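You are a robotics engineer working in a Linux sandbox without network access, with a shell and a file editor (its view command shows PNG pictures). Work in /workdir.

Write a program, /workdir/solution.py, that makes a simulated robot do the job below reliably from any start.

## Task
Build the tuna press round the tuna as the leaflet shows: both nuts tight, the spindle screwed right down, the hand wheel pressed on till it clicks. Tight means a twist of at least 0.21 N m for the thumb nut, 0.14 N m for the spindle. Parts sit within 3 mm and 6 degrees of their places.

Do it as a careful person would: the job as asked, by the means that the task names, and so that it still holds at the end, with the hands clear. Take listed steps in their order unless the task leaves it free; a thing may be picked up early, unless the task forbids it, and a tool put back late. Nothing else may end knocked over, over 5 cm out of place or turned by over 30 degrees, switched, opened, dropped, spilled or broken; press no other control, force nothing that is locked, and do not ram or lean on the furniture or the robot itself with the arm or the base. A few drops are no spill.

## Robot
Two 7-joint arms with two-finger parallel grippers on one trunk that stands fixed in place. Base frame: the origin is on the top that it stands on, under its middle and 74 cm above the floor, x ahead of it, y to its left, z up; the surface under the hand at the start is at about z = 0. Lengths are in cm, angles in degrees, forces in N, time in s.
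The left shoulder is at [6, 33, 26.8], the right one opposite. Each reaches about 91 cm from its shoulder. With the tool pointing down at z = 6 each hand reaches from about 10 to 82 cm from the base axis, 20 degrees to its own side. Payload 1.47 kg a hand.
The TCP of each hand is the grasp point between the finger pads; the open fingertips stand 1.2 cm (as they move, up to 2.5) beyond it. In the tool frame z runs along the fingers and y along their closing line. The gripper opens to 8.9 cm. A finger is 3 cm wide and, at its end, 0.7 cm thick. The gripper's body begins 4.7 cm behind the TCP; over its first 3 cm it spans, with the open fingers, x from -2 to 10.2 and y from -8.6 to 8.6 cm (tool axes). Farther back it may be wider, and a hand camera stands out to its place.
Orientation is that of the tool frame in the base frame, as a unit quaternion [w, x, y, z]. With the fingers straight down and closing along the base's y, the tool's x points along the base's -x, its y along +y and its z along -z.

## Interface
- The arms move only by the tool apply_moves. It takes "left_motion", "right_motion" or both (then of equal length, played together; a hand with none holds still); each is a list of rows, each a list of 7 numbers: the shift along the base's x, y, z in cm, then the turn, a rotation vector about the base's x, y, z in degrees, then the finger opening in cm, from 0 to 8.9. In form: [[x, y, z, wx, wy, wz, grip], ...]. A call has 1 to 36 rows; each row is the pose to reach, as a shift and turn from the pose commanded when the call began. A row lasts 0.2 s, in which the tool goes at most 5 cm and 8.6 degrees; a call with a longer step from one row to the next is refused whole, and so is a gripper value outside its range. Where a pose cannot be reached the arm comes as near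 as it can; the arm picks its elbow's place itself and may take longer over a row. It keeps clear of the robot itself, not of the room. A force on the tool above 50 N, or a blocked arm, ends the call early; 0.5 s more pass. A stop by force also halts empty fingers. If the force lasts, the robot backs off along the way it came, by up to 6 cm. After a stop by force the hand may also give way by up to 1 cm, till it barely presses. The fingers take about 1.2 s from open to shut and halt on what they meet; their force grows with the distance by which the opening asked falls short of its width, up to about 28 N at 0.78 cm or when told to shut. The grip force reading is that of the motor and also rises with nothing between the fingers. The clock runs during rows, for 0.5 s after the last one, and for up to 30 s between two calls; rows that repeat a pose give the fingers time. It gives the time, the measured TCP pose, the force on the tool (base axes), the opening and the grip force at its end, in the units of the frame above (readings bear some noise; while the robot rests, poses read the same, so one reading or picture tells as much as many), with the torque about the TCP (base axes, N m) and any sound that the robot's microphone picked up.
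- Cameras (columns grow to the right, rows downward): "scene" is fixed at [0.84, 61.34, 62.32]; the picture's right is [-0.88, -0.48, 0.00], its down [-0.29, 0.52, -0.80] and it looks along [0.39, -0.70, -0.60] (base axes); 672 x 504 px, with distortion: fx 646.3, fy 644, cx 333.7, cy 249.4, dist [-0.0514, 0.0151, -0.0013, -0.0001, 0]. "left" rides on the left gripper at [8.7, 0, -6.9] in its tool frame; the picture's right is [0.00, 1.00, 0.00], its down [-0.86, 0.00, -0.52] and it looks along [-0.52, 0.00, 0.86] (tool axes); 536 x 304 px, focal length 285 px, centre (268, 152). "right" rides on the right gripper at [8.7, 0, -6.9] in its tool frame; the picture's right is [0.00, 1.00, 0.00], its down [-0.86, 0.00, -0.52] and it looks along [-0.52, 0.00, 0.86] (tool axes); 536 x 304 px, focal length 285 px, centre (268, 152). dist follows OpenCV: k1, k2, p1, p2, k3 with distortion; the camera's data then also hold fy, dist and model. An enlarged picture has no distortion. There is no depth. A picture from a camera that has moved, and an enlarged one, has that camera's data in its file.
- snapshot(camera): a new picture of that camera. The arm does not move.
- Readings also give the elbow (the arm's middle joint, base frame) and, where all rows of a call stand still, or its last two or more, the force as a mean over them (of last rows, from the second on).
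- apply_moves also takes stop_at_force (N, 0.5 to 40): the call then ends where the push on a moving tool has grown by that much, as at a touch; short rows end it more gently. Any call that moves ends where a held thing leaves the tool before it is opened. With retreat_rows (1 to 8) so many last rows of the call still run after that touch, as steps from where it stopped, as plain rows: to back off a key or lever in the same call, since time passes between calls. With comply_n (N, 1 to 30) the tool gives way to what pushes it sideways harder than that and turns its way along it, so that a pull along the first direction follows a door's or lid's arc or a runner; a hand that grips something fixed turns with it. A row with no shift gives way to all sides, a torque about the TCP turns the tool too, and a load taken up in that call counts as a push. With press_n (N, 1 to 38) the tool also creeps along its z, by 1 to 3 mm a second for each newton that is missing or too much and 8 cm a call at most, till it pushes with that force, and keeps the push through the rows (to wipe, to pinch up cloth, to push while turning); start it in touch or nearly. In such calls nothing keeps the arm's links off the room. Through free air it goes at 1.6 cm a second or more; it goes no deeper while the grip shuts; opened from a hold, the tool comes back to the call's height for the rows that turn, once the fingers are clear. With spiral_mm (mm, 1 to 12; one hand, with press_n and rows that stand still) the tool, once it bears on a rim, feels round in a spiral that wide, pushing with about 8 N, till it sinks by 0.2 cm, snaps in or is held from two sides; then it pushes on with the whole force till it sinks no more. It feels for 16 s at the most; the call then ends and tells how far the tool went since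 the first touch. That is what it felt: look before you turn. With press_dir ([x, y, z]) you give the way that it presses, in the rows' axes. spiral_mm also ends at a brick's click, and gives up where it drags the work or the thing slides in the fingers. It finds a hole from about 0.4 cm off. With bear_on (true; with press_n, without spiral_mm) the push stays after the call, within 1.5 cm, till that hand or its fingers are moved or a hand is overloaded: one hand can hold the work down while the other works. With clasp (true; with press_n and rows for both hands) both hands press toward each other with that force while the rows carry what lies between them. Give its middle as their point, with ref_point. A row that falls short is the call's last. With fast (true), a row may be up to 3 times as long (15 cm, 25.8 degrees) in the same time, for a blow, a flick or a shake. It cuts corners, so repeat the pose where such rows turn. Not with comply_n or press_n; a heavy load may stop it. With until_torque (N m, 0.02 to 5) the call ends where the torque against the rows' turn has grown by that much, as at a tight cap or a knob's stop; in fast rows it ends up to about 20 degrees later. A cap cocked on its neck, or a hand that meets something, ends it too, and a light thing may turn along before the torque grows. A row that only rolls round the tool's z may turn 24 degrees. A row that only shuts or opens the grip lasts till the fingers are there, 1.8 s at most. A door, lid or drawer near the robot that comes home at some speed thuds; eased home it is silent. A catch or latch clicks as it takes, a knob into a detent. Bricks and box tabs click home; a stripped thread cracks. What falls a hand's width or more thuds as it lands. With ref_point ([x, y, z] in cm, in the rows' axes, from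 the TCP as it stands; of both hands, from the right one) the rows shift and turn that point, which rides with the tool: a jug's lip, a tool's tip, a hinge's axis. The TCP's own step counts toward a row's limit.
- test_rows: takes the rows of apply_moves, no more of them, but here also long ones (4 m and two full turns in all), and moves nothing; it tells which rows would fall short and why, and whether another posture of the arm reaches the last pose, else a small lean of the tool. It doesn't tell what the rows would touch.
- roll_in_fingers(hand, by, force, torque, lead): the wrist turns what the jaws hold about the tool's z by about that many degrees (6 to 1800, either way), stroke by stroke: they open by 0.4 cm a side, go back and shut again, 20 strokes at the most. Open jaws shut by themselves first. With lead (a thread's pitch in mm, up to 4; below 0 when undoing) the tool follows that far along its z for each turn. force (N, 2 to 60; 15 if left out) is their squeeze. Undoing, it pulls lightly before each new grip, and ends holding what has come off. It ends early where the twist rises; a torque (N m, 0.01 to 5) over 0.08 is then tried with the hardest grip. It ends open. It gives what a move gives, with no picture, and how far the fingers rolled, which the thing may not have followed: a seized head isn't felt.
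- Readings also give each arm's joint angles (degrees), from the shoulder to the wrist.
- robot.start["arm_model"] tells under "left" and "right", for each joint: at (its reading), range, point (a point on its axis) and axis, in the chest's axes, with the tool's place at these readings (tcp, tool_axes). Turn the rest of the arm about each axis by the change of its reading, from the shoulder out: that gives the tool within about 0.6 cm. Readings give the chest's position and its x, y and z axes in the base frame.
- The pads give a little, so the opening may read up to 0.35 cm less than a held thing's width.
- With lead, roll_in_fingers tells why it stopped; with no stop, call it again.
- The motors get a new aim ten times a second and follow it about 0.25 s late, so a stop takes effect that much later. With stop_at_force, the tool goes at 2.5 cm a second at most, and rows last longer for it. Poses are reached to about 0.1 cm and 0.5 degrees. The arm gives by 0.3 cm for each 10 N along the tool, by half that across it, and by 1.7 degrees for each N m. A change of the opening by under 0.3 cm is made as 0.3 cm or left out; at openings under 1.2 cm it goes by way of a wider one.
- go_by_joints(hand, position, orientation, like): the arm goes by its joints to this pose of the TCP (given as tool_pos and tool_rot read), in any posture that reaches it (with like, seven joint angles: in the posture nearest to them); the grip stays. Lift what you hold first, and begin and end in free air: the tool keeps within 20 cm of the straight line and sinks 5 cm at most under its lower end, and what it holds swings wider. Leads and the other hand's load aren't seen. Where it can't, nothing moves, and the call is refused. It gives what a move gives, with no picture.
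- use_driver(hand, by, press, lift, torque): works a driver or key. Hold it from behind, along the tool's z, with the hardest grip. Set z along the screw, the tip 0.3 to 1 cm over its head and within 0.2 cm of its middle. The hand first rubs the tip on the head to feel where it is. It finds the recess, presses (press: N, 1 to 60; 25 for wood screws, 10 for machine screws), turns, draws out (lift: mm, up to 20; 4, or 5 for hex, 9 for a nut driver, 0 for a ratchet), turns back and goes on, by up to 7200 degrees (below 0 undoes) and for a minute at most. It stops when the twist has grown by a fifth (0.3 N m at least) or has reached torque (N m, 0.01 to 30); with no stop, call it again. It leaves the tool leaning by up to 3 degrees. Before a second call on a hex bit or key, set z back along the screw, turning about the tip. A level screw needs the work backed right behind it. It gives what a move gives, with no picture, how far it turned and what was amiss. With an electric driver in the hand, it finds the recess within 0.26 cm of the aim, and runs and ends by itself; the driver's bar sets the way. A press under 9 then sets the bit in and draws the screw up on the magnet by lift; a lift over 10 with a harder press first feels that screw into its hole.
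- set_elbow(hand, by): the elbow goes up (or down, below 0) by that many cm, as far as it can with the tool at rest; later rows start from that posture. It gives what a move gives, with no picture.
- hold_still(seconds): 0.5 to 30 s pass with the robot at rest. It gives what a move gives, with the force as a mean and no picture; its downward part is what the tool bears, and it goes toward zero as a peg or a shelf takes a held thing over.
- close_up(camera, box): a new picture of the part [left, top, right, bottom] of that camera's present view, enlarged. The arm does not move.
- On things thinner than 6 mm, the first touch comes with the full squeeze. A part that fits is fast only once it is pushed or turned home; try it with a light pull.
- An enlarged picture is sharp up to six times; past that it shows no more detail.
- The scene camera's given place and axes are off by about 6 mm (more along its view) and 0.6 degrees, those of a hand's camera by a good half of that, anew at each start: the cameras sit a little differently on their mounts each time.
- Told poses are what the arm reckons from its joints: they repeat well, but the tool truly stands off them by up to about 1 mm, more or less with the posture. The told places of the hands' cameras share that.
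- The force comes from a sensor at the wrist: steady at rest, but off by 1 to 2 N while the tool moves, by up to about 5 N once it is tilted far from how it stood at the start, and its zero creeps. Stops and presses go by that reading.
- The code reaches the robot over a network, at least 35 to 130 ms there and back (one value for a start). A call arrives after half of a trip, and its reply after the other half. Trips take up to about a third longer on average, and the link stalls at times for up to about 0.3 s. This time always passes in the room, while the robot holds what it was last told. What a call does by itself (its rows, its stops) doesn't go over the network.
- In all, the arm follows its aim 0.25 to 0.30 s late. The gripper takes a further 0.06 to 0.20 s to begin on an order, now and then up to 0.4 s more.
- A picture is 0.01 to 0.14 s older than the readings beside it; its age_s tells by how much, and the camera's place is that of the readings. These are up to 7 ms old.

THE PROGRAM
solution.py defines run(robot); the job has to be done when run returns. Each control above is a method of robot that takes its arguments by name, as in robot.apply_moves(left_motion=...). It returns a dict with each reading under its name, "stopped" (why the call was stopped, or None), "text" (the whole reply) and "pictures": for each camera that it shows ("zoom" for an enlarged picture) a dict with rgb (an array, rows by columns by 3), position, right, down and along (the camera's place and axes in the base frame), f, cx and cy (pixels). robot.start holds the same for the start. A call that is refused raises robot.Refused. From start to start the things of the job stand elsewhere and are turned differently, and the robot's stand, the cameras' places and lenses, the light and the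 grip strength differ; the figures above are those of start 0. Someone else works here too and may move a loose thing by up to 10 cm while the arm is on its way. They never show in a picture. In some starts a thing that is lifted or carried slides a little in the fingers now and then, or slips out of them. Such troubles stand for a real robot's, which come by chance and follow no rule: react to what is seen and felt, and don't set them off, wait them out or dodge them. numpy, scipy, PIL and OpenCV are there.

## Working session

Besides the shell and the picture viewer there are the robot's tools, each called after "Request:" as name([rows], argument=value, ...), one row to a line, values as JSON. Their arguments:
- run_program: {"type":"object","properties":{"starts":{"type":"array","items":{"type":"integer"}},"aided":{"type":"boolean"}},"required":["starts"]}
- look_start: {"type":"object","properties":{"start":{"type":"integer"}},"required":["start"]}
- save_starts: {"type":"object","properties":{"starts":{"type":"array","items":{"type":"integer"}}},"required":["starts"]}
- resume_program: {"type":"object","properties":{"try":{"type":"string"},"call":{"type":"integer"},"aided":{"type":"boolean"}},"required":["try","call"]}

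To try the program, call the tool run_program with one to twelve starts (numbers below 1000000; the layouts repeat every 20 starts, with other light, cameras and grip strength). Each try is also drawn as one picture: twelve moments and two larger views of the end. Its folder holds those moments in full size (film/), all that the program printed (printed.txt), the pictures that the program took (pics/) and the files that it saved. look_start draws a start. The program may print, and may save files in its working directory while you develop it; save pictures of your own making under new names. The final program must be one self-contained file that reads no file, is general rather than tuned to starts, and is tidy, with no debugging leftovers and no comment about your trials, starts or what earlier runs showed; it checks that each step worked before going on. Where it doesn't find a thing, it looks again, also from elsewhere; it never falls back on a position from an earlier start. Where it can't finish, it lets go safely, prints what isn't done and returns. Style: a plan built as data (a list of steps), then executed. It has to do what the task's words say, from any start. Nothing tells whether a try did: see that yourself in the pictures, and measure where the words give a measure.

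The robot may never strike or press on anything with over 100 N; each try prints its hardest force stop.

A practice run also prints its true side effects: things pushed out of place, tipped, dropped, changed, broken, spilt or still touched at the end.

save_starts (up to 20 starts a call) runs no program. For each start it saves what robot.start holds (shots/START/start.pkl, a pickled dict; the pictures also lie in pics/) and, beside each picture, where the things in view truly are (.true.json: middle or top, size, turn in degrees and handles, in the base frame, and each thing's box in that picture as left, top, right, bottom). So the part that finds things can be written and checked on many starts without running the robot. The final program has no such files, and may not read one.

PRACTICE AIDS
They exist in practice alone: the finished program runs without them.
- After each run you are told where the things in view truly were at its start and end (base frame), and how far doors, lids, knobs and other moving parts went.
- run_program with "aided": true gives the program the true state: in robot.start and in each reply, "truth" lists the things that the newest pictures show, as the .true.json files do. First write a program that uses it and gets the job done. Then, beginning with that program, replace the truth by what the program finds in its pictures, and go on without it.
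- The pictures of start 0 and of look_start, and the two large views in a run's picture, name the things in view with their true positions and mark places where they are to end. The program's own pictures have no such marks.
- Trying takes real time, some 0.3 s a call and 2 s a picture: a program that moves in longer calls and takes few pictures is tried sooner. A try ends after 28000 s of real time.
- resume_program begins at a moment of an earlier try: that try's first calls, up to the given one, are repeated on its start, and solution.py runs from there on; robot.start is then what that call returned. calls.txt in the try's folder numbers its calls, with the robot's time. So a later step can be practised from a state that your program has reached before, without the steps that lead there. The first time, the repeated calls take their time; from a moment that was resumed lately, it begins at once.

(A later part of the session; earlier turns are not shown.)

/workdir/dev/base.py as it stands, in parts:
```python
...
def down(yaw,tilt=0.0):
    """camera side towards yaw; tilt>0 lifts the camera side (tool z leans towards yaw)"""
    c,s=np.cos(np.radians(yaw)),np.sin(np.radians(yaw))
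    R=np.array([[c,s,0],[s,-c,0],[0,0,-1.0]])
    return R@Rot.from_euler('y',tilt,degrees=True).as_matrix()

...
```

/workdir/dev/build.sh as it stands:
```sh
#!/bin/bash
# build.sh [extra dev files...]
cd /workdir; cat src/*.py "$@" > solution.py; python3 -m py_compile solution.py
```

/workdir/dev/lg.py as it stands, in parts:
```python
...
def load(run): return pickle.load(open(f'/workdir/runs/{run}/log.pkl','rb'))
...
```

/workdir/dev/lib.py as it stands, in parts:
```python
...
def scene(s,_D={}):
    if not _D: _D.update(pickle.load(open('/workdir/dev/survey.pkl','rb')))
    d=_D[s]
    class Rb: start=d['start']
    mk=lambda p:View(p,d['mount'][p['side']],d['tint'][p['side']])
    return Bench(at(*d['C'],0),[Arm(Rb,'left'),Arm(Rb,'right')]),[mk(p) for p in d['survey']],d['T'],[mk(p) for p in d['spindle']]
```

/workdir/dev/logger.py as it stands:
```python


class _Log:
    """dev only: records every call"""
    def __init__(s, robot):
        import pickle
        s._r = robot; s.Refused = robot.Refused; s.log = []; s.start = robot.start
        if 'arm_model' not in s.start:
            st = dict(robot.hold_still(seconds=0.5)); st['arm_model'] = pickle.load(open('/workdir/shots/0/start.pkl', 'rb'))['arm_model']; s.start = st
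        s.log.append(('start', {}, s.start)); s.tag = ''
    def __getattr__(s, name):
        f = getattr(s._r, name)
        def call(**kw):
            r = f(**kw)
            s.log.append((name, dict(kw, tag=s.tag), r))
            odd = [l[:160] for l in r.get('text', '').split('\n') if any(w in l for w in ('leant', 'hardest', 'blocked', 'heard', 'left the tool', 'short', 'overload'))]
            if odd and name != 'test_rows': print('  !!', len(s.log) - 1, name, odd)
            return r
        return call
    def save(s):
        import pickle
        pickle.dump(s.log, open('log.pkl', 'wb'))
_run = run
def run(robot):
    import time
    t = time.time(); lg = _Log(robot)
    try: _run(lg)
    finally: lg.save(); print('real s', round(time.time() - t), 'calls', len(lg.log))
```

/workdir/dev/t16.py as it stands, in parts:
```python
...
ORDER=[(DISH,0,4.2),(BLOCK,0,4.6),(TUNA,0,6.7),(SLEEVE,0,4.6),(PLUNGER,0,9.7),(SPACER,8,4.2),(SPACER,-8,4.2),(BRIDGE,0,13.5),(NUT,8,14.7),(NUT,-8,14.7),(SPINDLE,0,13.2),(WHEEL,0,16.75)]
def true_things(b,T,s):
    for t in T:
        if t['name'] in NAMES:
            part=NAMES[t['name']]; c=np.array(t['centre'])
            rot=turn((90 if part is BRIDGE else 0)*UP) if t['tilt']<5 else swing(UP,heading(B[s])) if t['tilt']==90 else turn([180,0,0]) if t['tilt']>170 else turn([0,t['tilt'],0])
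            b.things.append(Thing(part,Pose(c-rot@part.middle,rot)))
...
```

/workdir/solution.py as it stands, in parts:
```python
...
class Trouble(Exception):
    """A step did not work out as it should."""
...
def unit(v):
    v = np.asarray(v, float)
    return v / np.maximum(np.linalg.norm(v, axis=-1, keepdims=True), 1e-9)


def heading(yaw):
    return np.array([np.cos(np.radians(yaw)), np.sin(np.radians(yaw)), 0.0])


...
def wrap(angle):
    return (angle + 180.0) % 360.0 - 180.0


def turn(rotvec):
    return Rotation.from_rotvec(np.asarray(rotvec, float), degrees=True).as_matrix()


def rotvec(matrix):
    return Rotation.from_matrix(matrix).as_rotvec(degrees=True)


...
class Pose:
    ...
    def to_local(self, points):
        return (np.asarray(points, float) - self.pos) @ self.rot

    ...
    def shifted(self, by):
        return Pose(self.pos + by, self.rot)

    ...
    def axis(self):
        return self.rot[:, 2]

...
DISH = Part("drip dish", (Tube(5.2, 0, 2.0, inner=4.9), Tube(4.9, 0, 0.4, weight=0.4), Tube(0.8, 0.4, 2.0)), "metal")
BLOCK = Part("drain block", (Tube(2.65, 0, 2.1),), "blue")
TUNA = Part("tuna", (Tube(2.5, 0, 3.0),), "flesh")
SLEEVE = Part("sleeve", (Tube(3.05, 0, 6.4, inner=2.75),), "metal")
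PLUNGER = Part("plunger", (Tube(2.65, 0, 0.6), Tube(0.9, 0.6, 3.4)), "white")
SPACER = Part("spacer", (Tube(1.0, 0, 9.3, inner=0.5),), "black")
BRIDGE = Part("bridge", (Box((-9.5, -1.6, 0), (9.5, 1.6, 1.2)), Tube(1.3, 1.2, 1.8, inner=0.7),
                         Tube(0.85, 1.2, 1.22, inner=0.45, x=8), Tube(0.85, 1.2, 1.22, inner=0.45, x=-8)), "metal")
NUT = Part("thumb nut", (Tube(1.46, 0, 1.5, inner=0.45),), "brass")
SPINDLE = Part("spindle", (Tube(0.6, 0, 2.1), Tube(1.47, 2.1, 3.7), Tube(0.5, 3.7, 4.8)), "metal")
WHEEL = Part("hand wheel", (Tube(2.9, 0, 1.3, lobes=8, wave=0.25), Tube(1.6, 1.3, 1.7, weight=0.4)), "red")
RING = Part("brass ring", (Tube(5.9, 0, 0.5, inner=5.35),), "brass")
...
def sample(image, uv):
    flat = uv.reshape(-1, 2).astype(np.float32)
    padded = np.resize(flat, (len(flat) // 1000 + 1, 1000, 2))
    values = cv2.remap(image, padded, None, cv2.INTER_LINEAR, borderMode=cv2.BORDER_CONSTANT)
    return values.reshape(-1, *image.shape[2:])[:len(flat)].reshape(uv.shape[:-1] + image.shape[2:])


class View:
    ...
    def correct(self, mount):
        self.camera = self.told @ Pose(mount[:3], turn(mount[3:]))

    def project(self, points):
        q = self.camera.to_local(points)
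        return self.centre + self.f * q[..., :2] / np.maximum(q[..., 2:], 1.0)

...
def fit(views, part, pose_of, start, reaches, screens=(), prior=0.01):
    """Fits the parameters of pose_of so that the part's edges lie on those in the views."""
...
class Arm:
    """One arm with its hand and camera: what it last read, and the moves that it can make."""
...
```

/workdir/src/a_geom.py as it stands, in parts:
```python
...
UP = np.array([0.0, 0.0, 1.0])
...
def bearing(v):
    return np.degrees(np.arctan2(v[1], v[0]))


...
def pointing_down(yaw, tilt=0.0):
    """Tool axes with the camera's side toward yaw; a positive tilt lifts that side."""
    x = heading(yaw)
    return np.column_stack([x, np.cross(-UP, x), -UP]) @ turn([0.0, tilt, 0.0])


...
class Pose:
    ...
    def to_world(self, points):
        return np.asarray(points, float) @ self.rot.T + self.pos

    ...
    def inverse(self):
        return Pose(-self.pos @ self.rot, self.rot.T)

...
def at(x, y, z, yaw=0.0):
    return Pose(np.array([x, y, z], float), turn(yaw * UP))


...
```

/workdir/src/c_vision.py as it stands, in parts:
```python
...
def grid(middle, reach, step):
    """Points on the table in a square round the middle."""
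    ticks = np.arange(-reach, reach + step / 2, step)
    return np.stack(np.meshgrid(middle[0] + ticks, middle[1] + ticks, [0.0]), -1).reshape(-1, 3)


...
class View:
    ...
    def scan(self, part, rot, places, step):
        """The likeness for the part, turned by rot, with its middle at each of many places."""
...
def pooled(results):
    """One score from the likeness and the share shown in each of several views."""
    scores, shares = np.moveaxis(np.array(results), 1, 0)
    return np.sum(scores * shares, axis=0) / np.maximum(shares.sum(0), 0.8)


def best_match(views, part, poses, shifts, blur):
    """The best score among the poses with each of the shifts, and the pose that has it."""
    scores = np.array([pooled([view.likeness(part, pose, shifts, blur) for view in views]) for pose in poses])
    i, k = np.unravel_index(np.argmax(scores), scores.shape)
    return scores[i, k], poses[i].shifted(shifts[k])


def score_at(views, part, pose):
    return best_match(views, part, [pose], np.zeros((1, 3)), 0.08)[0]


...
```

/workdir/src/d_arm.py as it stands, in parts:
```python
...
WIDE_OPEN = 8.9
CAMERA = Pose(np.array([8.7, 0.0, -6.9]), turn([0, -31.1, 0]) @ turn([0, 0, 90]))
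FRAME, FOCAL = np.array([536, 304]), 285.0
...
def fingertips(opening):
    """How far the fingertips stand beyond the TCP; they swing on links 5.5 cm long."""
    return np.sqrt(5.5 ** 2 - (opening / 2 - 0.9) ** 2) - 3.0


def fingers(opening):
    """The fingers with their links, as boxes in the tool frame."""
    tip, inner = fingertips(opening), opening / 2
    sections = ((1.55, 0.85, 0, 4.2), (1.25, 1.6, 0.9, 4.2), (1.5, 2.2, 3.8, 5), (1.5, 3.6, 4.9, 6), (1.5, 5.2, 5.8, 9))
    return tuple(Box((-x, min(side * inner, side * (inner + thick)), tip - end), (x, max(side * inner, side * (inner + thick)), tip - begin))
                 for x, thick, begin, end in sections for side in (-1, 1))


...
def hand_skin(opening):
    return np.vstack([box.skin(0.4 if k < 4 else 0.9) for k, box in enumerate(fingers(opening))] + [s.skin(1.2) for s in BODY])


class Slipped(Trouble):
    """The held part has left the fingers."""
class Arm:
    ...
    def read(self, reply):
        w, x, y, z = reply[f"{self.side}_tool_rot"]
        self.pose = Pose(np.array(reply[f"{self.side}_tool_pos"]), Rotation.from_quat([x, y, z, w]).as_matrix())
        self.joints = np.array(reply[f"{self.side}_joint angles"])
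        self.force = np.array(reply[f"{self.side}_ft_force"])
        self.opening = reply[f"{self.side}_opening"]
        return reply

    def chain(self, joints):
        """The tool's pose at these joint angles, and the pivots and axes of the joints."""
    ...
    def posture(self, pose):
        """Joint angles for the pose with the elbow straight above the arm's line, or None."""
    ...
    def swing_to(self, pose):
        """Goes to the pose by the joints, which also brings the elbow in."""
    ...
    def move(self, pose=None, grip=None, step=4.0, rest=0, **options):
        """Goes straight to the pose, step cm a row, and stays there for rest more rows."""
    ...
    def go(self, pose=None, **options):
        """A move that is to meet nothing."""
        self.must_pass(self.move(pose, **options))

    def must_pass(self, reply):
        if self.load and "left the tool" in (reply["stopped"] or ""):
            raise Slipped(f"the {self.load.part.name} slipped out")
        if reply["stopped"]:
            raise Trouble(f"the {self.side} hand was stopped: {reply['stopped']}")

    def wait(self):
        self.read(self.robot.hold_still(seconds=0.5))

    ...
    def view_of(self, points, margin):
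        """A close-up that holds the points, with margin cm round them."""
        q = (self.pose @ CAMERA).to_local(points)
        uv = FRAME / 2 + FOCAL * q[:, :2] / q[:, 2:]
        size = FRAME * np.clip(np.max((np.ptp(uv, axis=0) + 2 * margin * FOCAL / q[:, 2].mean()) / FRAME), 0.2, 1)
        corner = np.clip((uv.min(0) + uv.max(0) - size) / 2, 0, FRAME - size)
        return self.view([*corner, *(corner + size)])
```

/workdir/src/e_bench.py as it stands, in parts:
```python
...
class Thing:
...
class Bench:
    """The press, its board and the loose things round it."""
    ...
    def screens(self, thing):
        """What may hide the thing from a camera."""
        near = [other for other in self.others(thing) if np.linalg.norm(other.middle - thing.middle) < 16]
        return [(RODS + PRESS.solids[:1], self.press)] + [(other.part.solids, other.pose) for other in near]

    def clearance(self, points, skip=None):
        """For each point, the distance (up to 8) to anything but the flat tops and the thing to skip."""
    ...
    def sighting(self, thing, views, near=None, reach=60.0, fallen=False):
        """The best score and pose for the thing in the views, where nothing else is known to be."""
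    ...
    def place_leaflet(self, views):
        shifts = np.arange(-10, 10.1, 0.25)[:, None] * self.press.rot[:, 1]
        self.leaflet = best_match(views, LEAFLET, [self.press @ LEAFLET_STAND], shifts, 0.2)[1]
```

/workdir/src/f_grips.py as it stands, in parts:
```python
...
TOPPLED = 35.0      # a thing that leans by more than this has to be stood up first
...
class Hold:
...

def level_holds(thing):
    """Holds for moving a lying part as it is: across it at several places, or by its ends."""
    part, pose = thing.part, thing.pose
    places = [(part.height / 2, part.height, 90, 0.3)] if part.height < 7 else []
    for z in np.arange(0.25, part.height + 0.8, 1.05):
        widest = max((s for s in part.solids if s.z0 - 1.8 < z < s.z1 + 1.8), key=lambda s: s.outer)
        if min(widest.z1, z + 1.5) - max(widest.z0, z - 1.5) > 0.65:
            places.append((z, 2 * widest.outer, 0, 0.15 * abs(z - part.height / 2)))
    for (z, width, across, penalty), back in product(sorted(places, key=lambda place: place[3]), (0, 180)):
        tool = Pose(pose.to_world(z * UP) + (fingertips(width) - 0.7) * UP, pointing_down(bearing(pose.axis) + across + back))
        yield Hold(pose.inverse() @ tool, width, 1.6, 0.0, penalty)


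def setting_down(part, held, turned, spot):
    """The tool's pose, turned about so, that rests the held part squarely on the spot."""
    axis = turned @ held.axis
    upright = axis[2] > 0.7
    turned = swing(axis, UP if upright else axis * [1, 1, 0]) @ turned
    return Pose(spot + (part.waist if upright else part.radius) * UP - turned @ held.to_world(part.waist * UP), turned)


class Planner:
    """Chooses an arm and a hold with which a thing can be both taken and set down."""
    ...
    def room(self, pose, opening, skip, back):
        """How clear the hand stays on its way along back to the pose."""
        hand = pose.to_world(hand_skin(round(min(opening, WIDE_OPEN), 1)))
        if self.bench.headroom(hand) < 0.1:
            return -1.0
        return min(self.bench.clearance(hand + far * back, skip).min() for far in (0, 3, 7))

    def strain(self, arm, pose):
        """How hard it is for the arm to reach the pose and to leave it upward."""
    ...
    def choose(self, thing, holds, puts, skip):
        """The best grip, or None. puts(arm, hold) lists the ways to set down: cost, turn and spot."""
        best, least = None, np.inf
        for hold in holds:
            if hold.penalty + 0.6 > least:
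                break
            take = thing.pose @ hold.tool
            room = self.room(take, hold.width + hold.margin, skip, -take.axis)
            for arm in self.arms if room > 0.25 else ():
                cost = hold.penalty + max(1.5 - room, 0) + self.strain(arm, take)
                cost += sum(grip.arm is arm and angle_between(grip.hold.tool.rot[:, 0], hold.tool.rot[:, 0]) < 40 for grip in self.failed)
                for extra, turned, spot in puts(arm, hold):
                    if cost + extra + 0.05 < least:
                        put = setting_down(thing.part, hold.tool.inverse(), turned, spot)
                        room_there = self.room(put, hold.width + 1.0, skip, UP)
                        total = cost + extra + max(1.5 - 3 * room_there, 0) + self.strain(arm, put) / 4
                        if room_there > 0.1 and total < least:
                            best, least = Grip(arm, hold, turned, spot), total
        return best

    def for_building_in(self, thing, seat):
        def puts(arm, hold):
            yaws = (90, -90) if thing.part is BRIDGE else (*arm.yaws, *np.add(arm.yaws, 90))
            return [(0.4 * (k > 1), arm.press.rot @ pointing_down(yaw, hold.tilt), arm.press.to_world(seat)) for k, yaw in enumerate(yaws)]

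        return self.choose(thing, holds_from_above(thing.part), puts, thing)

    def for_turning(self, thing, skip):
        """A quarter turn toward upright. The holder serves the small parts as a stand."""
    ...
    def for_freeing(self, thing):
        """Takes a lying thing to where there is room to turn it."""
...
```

```bash
cd /workdir && python3 - <<'EOF'
p='src/f_grips.py'; s=open(p).read()
a=s.index('def level_holds'); b=s.index('def setting_down')
s=s[:a]+'''def level_holds(thing):
    """Holds for moving a lying part as it is: across it at several places, or by its ends."""
    part, pose = thing.part, thing.pose
    places = [(part.height / 2, aside, part.height, 90) for aside in (0, 1, -1) if part.height < 7]
    for z in np.arange(0.25, part.height + 0.8, 1.05):
        widest = max((s for s in part.solids if s.z0 - 1.8 < z < s.z1 + 1.8), key=lambda s: s.outer)
        if min(widest.z1, z + 1.5) - max(widest.z0, z - 1.5) > 0.65:
            places.append((z, 0, 2 * widest.outer, 0))
    holds = []
    for (z, aside, width, across), back, margin in product(places, (0, 180), (1.6, 0.9)):
        rot = pointing_down(bearing(pose.axis) + across + back)
        tool = Pose(pose.to_world(z * UP) + rot @ [aside, 0, 0.7 - fingertips(width)], rot)
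        penalty = 0.15 * abs(z - part.height / 2) + across / 300 + abs(aside) / 2 + 1.6 - margin
        holds.append(Hold(pose.inverse() @ tool, width, margin, 0.0, penalty))
    return sorted(holds, key=lambda hold: hold.penalty)


'''+s[b:]
open(p,'w').write(s)
EOF
cd dev && cat > t17.py <<'EOF'
from t16 import *
for s in (2,):
    b,vs,T,_=scene(s); b.place_leaflet(vs); true_things(b,T,s)
    class Rb: start=pickle.load(open('survey.pkl','rb'))[s]['start']
    arms=[Arm(Rb,'left'),Arm(Rb,'right')]; pl=Planner(b,arms)
    for part,y,z in ORDER[:-2]:
        th=[t for t in b.things if t.part is part and t.seat is None][0]; th.seat=at(0,y,z,90); th.pose=b.press@th.seat
    th=[t for t in b.things if t.part is SPINDLE][0]
    for h in level_holds(th):
        take=th.pose@h.tool; r=pl.room(take,h.width+h.margin,th,UP)
        if r>0: print(h.tool.pos.round(1),h.width,h.margin,round(r,2),[round(pl.strain(a,take),1) for a in arms])
EOF
OMP_NUM_THREADS=1 python3 t17.py
```

```text
[-1.5  0.4  2.4] 4.8 1.6 0.15 [np.float64(0.5), np.float64(0.2)]
[-1.5  0.4  2.4] 4.8 1.6 0.15 [np.float64(0.4), np.float64(0.3)]
[-1.3  1.4  2.4] 4.8 1.6 0.1 [np.float64(0.5), np.float64(0.2)]
[-1.3  1.4  2.4] 4.8 1.6 0.1 [np.float64(0.4), np.float64(0.3)]
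[-1.7  0.5  0.2] 1.2 0.9 0.3 [np.float64(0.4), np.float64(0.2)]
[-1.7  0.5  0.2] 1.2 0.9 0.28 [np.float64(0.5), np.float64(0.3)]
[-1.3  1.4  2.4] 4.8 0.9 0.2 [np.float64(0.5), np.float64(0.2)]
[-1.3  1.4  2.4] 4.8 0.9 0.2 [np.float64(0.4), np.float64(0.3)]
```

```bash
cd /workdir && sed -i 's/for arm in self.arms if room > 0.25 else ():/for arm in self.arms if room > 0.1 else ():/; s/cost = hold.penalty + max(1.5 - room, 0) + self.strain(arm, take)/cost = hold.penalty + max(1.5 - room, 2.6 - 4 * room, 0) + self.strain(arm, take)/' src/f_grips.py && cat > src/g_job.py <<'EOF'


# ---------------------------------------------------------------------------- the plan

@dataclass(frozen=True)
class Step:
    """Builds in one part. Heights are those of its foot, in the frame of the press."""
    part: Part
    meets: float            # where it may first touch
    rests: float            # where it comes to rest by its own weight
    y: float = 0.0
    over: Part = None       # the part with which it is lined up, if not the press itself
    soft: bool = False      # it may touch the tuna
    home: float = 0.0       # where it ends, if it is screwed or pressed on from there
    lead: float = 0.0       # mm a turn
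    torque: float = 0.0     # N m, with a margin over what counts as tight


PLAN = [
    Step(DISH, meets=4.75, rests=4.2),
    Step(BLOCK, meets=6.2, rests=4.6, over=DISH),
    Step(TUNA, meets=6.7, rests=6.7, over=BLOCK, soft=True),
    Step(SLEEVE, meets=9.7, rests=4.6, over=BLOCK, soft=True),
    Step(PLUNGER, meets=10.95, rests=9.7, over=SLEEVE, soft=True),
    Step(SPACER, meets=ROD_TOP, rests=PLINTH_TOP, y=ROD_OFFSET),
    Step(SPACER, meets=ROD_TOP, rests=PLINTH_TOP, y=-ROD_OFFSET),
    Step(BRIDGE, meets=ROD_TOP, rests=13.5),
    Step(NUT, meets=ROD_TOP, rests=15.45, y=ROD_OFFSET, home=14.7, lead=1.25, torque=0.3),
    Step(NUT, meets=ROD_TOP, rests=15.45, y=-ROD_OFFSET, home=14.7, lead=1.25, torque=0.3),
    Step(SPINDLE, meets=15.3, rests=14.75, over=BRIDGE, home=13.2, lead=4.0, torque=0.2),
    Step(WHEEL, meets=18.0, rests=17.6, over=SPINDLE, home=16.75),
]

# Parts that are easy to tell come first, so that nothing else is looked for where they are.
SEARCH_ORDER = (BRIDGE, DISH, BLOCK, TUNA, SLEEVE, PLUNGER, WHEEL, NUT, SPACER, SPINDLE)
SURVEY_ROWS = (42, 29, 16, 3, -10, -23, -36)
ATTEMPTS = 7


# ---------------------------------------------------------------------------- doing it

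def overhead(place, height):
    """The tool's pose that has the camera at that height over the place, looking nearly down."""
    rot = pointing_down(-90, 21)
    return Pose(place * [1, 1, 0] + height * UP - rot @ CAMERA.pos, rot)


class Job:
    def __init__(self, robot):
        self.robot = robot
        self.left, self.right = self.arms = [Arm(robot, side) for side in ("left", "right")]
        self.bench = self.planner = None
        self.grip = None    # the one in use

    # ------------------------------------------------------------------------ getting about

    def travel(self, arm, goal):
        """Takes the hand to the goal from above, no higher over the things than it has to."""
        def raised(pose, floor):
            return pose.shifted(max(floor - pose.to_world(shape)[:, 2].min(), 0) * UP)

        shape = arm.shape()
        for floor in (12.5, 15, 17.5, 20, 23, 26, 29):
            start, end = raised(arm.aim, floor), raised(goal, floor)
            if start.pos[2] > arm.aim.pos[2] + 0.1:
                arm.go(start, step=2.5)
            joints = arm.posture(end)
            if joints is None:
                continue
            way = np.linspace(arm.joints, joints, 4 + int(np.abs(joints - arm.joints).max() / 5))
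            if all(self.bench.clearance(arm.chain(q)[0].to_world(shape[::3]), arm.load).min() > 1.5 for q in way):
                arm.swing_to(end)
                if end.pos[2] > goal.pos[2] + 0.01:
                    arm.go(goal, step=2.5)
                return
        raise Trouble(f"the {arm.side} hand finds no free way")

    def park(self, arm):
        if not arm.parked:
            place, yaw = (np.array([36.0, 40, 32]), 0) if arm is self.left else (np.array([46.0, -46, 36]), 0)
            self.travel(arm, Pose(place, pointing_down(yaw)))
            arm.parked = True

    def bring(self, arm, goal):
        self.park(self.right if arm is self.left else self.left)
        self.travel(arm, goal)

    # ------------------------------------------------------------------------ finding things

    def find_press(self):
        self.right.swing_to(Pose(np.array([46.0, -46, 36]), pointing_down(0)))
        self.right.parked = True
        for x, y in ((34, -12), (34, 12), (46, -4)):
            self.left.swing_to(overhead(np.array([x, y, 0.0]), 44))
            view = self.left.view([0, 0, *FRAME])
            places = grid([x, y + 8], 26, 0.25) + (PLINTH_TOP + RING.height / 2) * UP
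            scores = pooled([view.scan(RING, np.eye(3), places, 0.25)])
            poses = [at(*places[np.argmax(scores), :2], 0, yaw) for yaw in range(-45, 46, 3)]
            score, press = best_match([view], PRESS, poses, grid([0, 0], 0.5, 0.25), 0.2)
            print('press', scores.max(), score, press.pos, press.yaw)
            if scores.max() > 0.15 and score > 0.2:
                self.bench = Bench(press, self.arms)
                self.planner = Planner(self.bench, self.arms)
                return
        raise Trouble("the press is not to be seen")

    def calibrate(self, arm):
        """Looks at the press from all round to learn how the camera sits and where the press is."""
        press, views = self.bench.press, []
        one, other = arm.yaws
        for y, z, yaw in ((8, 22, one), (0, 24, one), (0, 9, one), (0, 9, other), (0, 24, other), (-8, 22, other)):
            self.bring(arm, press @ Pose(np.array([0.0, y, z]), pointing_down(yaw)))
            views.append(arm.view_of(press.to_world(PRESS.skin), 1.0))

        def pose_of(x):
            for view in views:
                view.correct(x[3:])
            return press @ at(x[0], x[1], 0, x[2])

        x = fit(views, PRESS, pose_of, 9, reaches=(0.8, 0.6, 0.4, 0.25, 0.15, 0.1), prior=0.5)
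        arm.press, arm.mount = pose_of(x), x[3:]
        marble = np.median(sample(views[1].smooth, views[1].project(grid(press.pos, 3.5, 0.1) + PLINTH_TOP * UP)), axis=0)
        arm.tint = marble / marble.mean()
        print('calib', arm.side, x, arm.press.pos, arm.press.yaw, score_at(views, PRESS, arm.press))
        if score_at(views, PRESS, arm.press) < 0.2:
            raise Trouble(f"the {arm.side} camera does not make out the press")

    def survey(self, rows, x=8):
        """Pictures from high over the board, one for each y of the press's frame."""
        views = []
        for y in rows:
            arm = self.left if y > -4 else self.right
            self.bring(arm, overhead(self.bench.press.to_world([x, y, 0]), 44))
            views.append(arm.view([86, 0, 450, 206]))
        return views

    def take_stock(self):
        self.find_press()
        self.calibrate(self.left)
        self.bench.press = self.left.press
        views = self.survey(SURVEY_ROWS[:4])
        self.calibrate(self.right)
        views += self.survey(SURVEY_ROWS[4:])
        self.bench.place_leaflet(views)
        for part in SEARCH_ORDER:
            for _ in range(sum(step.part is part for step in PLAN)):
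                thing = Thing(part)
                self.spot(thing, views)
                self.bench.things.append(thing)

    def spot(self, thing, views, **where):
        score, pose = self.bench.sighting(thing, views, **where)
        print('spot', thing.part.name, round(score, 2), pose and pose.to_world(thing.part.middle).round(1), pose and round(pose.lean))
        thing.pose = pose if score > FOUND else None
        return thing.pose is not None

    def search(self, thing, near):
        """Looks for a thing that is not where it was: first near there, then all over, then from elsewhere."""
        y = self.bench.press.to_local(near)[1]
        nearest = sorted(SURVEY_ROWS, key=lambda row: abs(row + 6 - y))
        views = self.survey(sorted(nearest[:3], reverse=bool(y < 0)))
        if self.spot(thing, views, near=near, reach=14, fallen=True):
            return
        views += self.survey(sorted(nearest[3:]))
        for x in (None, -6, 20):
            views = self.survey(SURVEY_ROWS, x) if x else views
            if self.spot(thing, views, fallen=True):
                return
        raise Trouble(f"the {thing.part.name} is not to be seen")

    def look_at(self, arm, thing, reach=1.2):
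        """The thing's pose by a close look at where it is thought to be, or None if it is not there."""
        part, pose = thing.part, thing.pose
        view = arm.view_of(pose.to_world(part.skin), reach + 0.5)
        view.screens += self.bench.screens(thing)
        lying, leaning = TOPPLED < pose.lean < 150, 5 < pose.lean <= TOPPLED

        def moved(pose, shift, by):
            middle, rot = pose.to_world(part.middle), turn(by)
            return Pose(middle + shift + rot @ (pose.pos - middle), rot @ pose.rot)

        spins = np.arange(-24, 25, 4) if lying or part is WHEEL else np.arange(-4, 5, 1) if part is BRIDGE else [0]
        poses = [moved(pose, 0, spin * UP) for spin in spins]
        if leaning:
            poses = [moved(pose, 0, [a, b, 0]) for a in (-8, -4, 0, 4, 8) for b in (-8, -4, 0, 4, 8)]
        score, pose = best_match([view], part, poses, grid([0, 0], reach, 0.1), 0.1)

        def pose_of(x):
            return moved(pose, [x[0], x[1], 0], 10 * x[2:] * [leaning, leaning, lying or part.repeat > 0])

        if score > FOUND and not (lying and part is SPINDLE):
            pose = pose_of(fit([view], part, pose_of, 5))
        print('look', part.name, round(score, 2), pose.to_world(part.middle).round(2), round(pose.lean, 1), round(pose.yaw, 1))
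        return pose if score > FOUND else None

    def look_in_hand(self, arm):
        """Finds how the held part now sits in the fingers."""
        part, held = arm.load.part, arm.held
        view = arm.view_of((arm.pose @ held).to_world(part.skin), 0.8)

        def moved(held, x):
            about, rot = np.array([0, 0, fingertips(arm.opening) - 1]), turn([0, 10 * x[2], 0])
            return Pose(about + [x[0], 0, x[1]] + rot @ (held.pos - about), rot @ held.rot)

        shifts = np.array([[x, 0, z] for x in np.arange(-0.6, 0.61, 0.1) for z in np.arange(-0.3, 1.6, 0.1)])
        poses = [arm.pose @ moved(held, [0, 0, pitch]) for pitch in np.arange(-1.2, 1.3, 0.4)]
        score, pose = best_match([view], part, poses, shifts @ arm.pose.rot.T, 0.06)
        rough = arm.pose.inverse() @ pose
        fine = moved(rough, fit([view], part, lambda x: arm.pose @ moved(rough, x), 3, reaches=(0.15, 0.1, 0.06)))
        near = fit([view], part, lambda x: arm.pose @ moved(held, [x[0], 0, 0]), 1, reaches=(0.15, 0.1, 0.06))
        print('in hand', part.name, round(score, 2), round(score_at([view], part, arm.pose @ held), 2), (fine.pos - held.pos).round(2), rotvec(fine.rot @ held.rot.T).round(1), near.round(2))
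        if score < 0.15:
            raise Slipped(f"the {part.name} is not in the fingers")
        if np.linalg.norm(fine.pos - held.pos) > 0.25:
            arm.held = fine

    # ------------------------------------------------------------------------ handling

    def fetch(self, thing, choose):
        """Takes the thing with the grip that choose() gives, once a close look has confirmed it."""
        part = thing.part
        for _ in range(3):
            self.grip = grip = choose()
            if grip is None:
                raise Trouble(f"neither hand gets at the {part.name}")
            arm, hold, before = grip.arm, grip.hold, thing.pose
            take = before @ hold.tool
            over = np.max(before.to_world(part.skin)[:, 2]) + 3 - take.to_world(hand_skin(WIDE_OPEN))[:, 2].min()
            self.bring(arm, take.shifted(over * take.axis / take.axis[2]))
            arm.go(grip=hold.width + hold.margin)
            thing.pose = self.look_at(arm, thing)
            if thing.pose is None:
                raise Trouble(f"the {part.name} is not where it was")
            take = thing.pose @ hold.tool
            if self.planner.room(take, hold.width + hold.margin, thing, -take.axis) > 0.05:
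                break
        else:
            raise Trouble(f"there is no room to take the {part.name}")
        arm.go(take.shifted((over - 2) * take.axis / take.axis[2]))
        arm.go(take, step=0.4, stop_at_force=4)
        arm.settle(take)
        arm.go(grip=hold.width - part.squeeze)
        arm.wait()
        print('gripped', part.name, arm.side, hold.tilt, arm.opening, arm.force)
        if not -0.8 < arm.opening - hold.width < 0.3:
            raise Trouble(f"the fingers did not get the {part.name}")
        off = arm.pose.inverse() @ thing.pose
        arm.load, arm.held = thing, off.shifted(hold.tool.inverse().pos * [0, 1, 0] - off.pos * [0, 1, 0])
        self.look_in_hand(arm)
        arm.go(arm.aim.shifted(2 * UP), step=0.7)
        return grip

    def lower(self, grip, spot, meets, soft=False):
        """Brings the held part over the spot and lowers it till it rests there; it may touch meets cm higher."""
        arm, part = grip.arm, grip.arm.load.part

        def goal():
            pose = setting_down(part, arm.held, grip.turned, spot)
            if part is BRIDGE:
                skew = wrap(2 * ((pose @ arm.held).yaw - arm.press.yaw - 90)) / 2
                pose = setting_down(part, arm.held, turn(-skew * UP) @ pose.rot, spot)
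            return pose

        self.bring(arm, goal().shifted((meets + 2) * UP))
        self.look_in_hand(arm)
        arm.settle(goal().shifted((meets + 0.4) * UP))
        arm.wait()
        free, floor = arm.force, goal().pos[2]
        for attempt in range(14):
            gap = arm.pose.pos[2] - floor
            reply = arm.move(arm.aim.shifted(-(gap + (0.1 if soft else 0.3)) * UP), step=0.06 if soft else 0.15, stop_at_force=2.5)
            gap = arm.pose.pos[2] - floor
            print('  lower', round(gap, 2), (arm.force - free).round(1), (arm.pose.pos - goal().pos).round(2), bool(reply['stopped']))
            if gap < 0.15:
                return
            arm.move(arm.aim.shifted(-(0.06 if soft else 0.15) * UP), rest=3)
            push = arm.force - free
            print('  push', round(arm.pose.pos[2] - floor, 2), push.round(1))
            if np.hypot(*push[:2]) > 0.5:
                arm.move(arm.aim.shifted(0.12 * UP + (0.015 * push + 0.03 * unit(push * [1, 1, 0])) * [1, 1, 0]))
            elif push[2] > 1.5:
                if gap < 0.3:
                    return
                arm.move(arm.aim.shifted(0.3 * UP))
                arm.move(arm.aim.shifted(0.07 * np.sqrt(attempt + 1) * 1.8 * heading(137.5 * attempt)))
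        raise Trouble(f"the {part.name} does not go down")

    def let_go(self, arm, width):
        """Opens the fingers and lifts the hand clear."""
        thing, arm.load = arm.load, None
        arm.go(grip=width + 1.0)
        arm.go(arm.aim.shifted(6.5 * UP), step=1.5)

    def stand_up(self, thing):
        grip = self.fetch(thing, lambda: self.planner.for_turning(thing, thing) or self.planner.for_freeing(thing))
        arm, spot, in_holder = grip.arm, grip.spot, thing.part is SPINDLE and grip.hold.tilt
        self.lower(grip, spot, CUP.z1 - CUP.z0 if in_holder else 0.0)
        thing.pose = arm.pose @ arm.held
        self.let_go(arm, grip.hold.width)

    def screw(self, arm, step):
        start = arm.pose.pos[2]
        for _ in range(5):
            reply = arm.read(self.robot.roll_in_fingers(hand=arm.side, by=720, force=15, torque=step.torque, lead=step.lead))
            arm.aim, arm.grip = arm.pose, arm.opening
            print('  roll', round(start - arm.pose.pos[2], 2), reply['stopped'], [l for l in reply['text'].split('\n') if not l.startswith(('left_', 'right_', 'chest', 'time'))])
            if 'torque asked' in reply['text']:
                return
        raise Trouble(f"the {step.part.name} does not come tight")

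    def press_on(self, arm, thing, step):
        top = thing.pose.to_world(step.part.height * UP)
        arm.go(grip=0)
        arm.go(Pose(top + (fingertips(0) + 0.6) * UP, arm.aim.rot))
        arm.move(arm.aim.shifted(-2 * UP), step=0.2, stop_at_force=3)
        heard = None
        for force in (8, 16, 24, 30, 34, 38):
            reply = arm.move(press_n=force, rest=8)
            print('  press', force, arm.pose.pos.round(2), arm.force, reply.get('heard'), reply['stopped'])
            heard = reply.get('heard')
            if heard or reply['stopped']:
                break
        arm.move(arm.aim.shifted(7 * UP), step=1.5, rest=2)
        arm.aim = arm.pose
        arm.go(grip=6)
        if not heard:
            raise Trouble("the hand wheel does not click")

    def build_in(self, step, thing):
        if thing.pose is None:
            self.search(thing, thing.last)
        for _ in range(4):
            if thing.pose.lean > TOPPLED:
                self.stand_up(thing)
        base = next((other.seat.pos for other in self.bench.things if other.part is step.over), [0, step.y, 0])
        seat = np.array([base[0], base[1], step.rests])
        grip = self.fetch(thing, lambda: self.planner.for_building_in(thing, seat))
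        arm = grip.arm
        self.lower(grip, grip.spot, step.meets - step.rests, step.soft)
        thing.pose = arm.pose @ arm.held
        if step.lead:
            self.screw(arm, step)
        self.let_go(arm, grip.hold.width)
        if step.home and not step.lead:
            self.press_on(arm, thing, step)
        thing.pose = Pose(arm.press.to_world([*seat[:2], step.home or step.rests]), turn(thing.pose.yaw * UP))
        thing.pose = self.look_at(arm, thing, 0.6)
        if thing.pose is None:
            raise Trouble(f"the {step.part.name} is not in its place")
        thing.seat = arm.press.inverse() @ thing.pose
        print('SEAT', step.part.name, thing.seat.pos.round(2))

    def carry_out(self, step):
        thing = next(thing for thing in self.bench.things if thing.part is step.part and thing.seat is None)
        for _ in range(3):
            thing.last = thing.middle if thing.pose else getattr(thing, 'last', self.bench.press.pos)
            try:
                return self.build_in(step, thing)
            except Trouble as trouble:
                print('TROUBLE', trouble)
                arm = self.grip.arm
                if isinstance(trouble, Slipped):
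                    thing.last, thing.pose, arm.load = arm.pose.pos * [1, 1, 0], None, None
                    arm.go(grip=WIDE_OPEN)
                elif arm.load or thing.pose:
                    raise
        raise Trouble('gave up')


def run(robot):
    job = Job(robot)
    try:
        job.take_stock()
        for step in PLAN:
            job.carry_out(step)
        for arm in job.arms:
            job.park(arm)
        print('DONE')
    except Trouble as trouble:
        print('FAILED', trouble)
EOF
python3 - <<'EOF'
p='/workdir/src/d_arm.py'; s=open(p).read()
s=s.replace('''    def must_pass(self, reply):''','''    def settle(self, pose):
        """Goes to the pose and makes up for what the hand falls short of it."""
        self.go(pose, step=0.7, rest=2)
        self.go(self.aim.shifted(np.clip(pose.pos - self.pose.pos, -0.2, 0.2)), rest=1)

    def must_pass(self, reply):''')
open(p,'w').write(s)
EOF
dev/build.sh dev/logger.py && wc -l solution.py
```

```text
1327 solution.py
```

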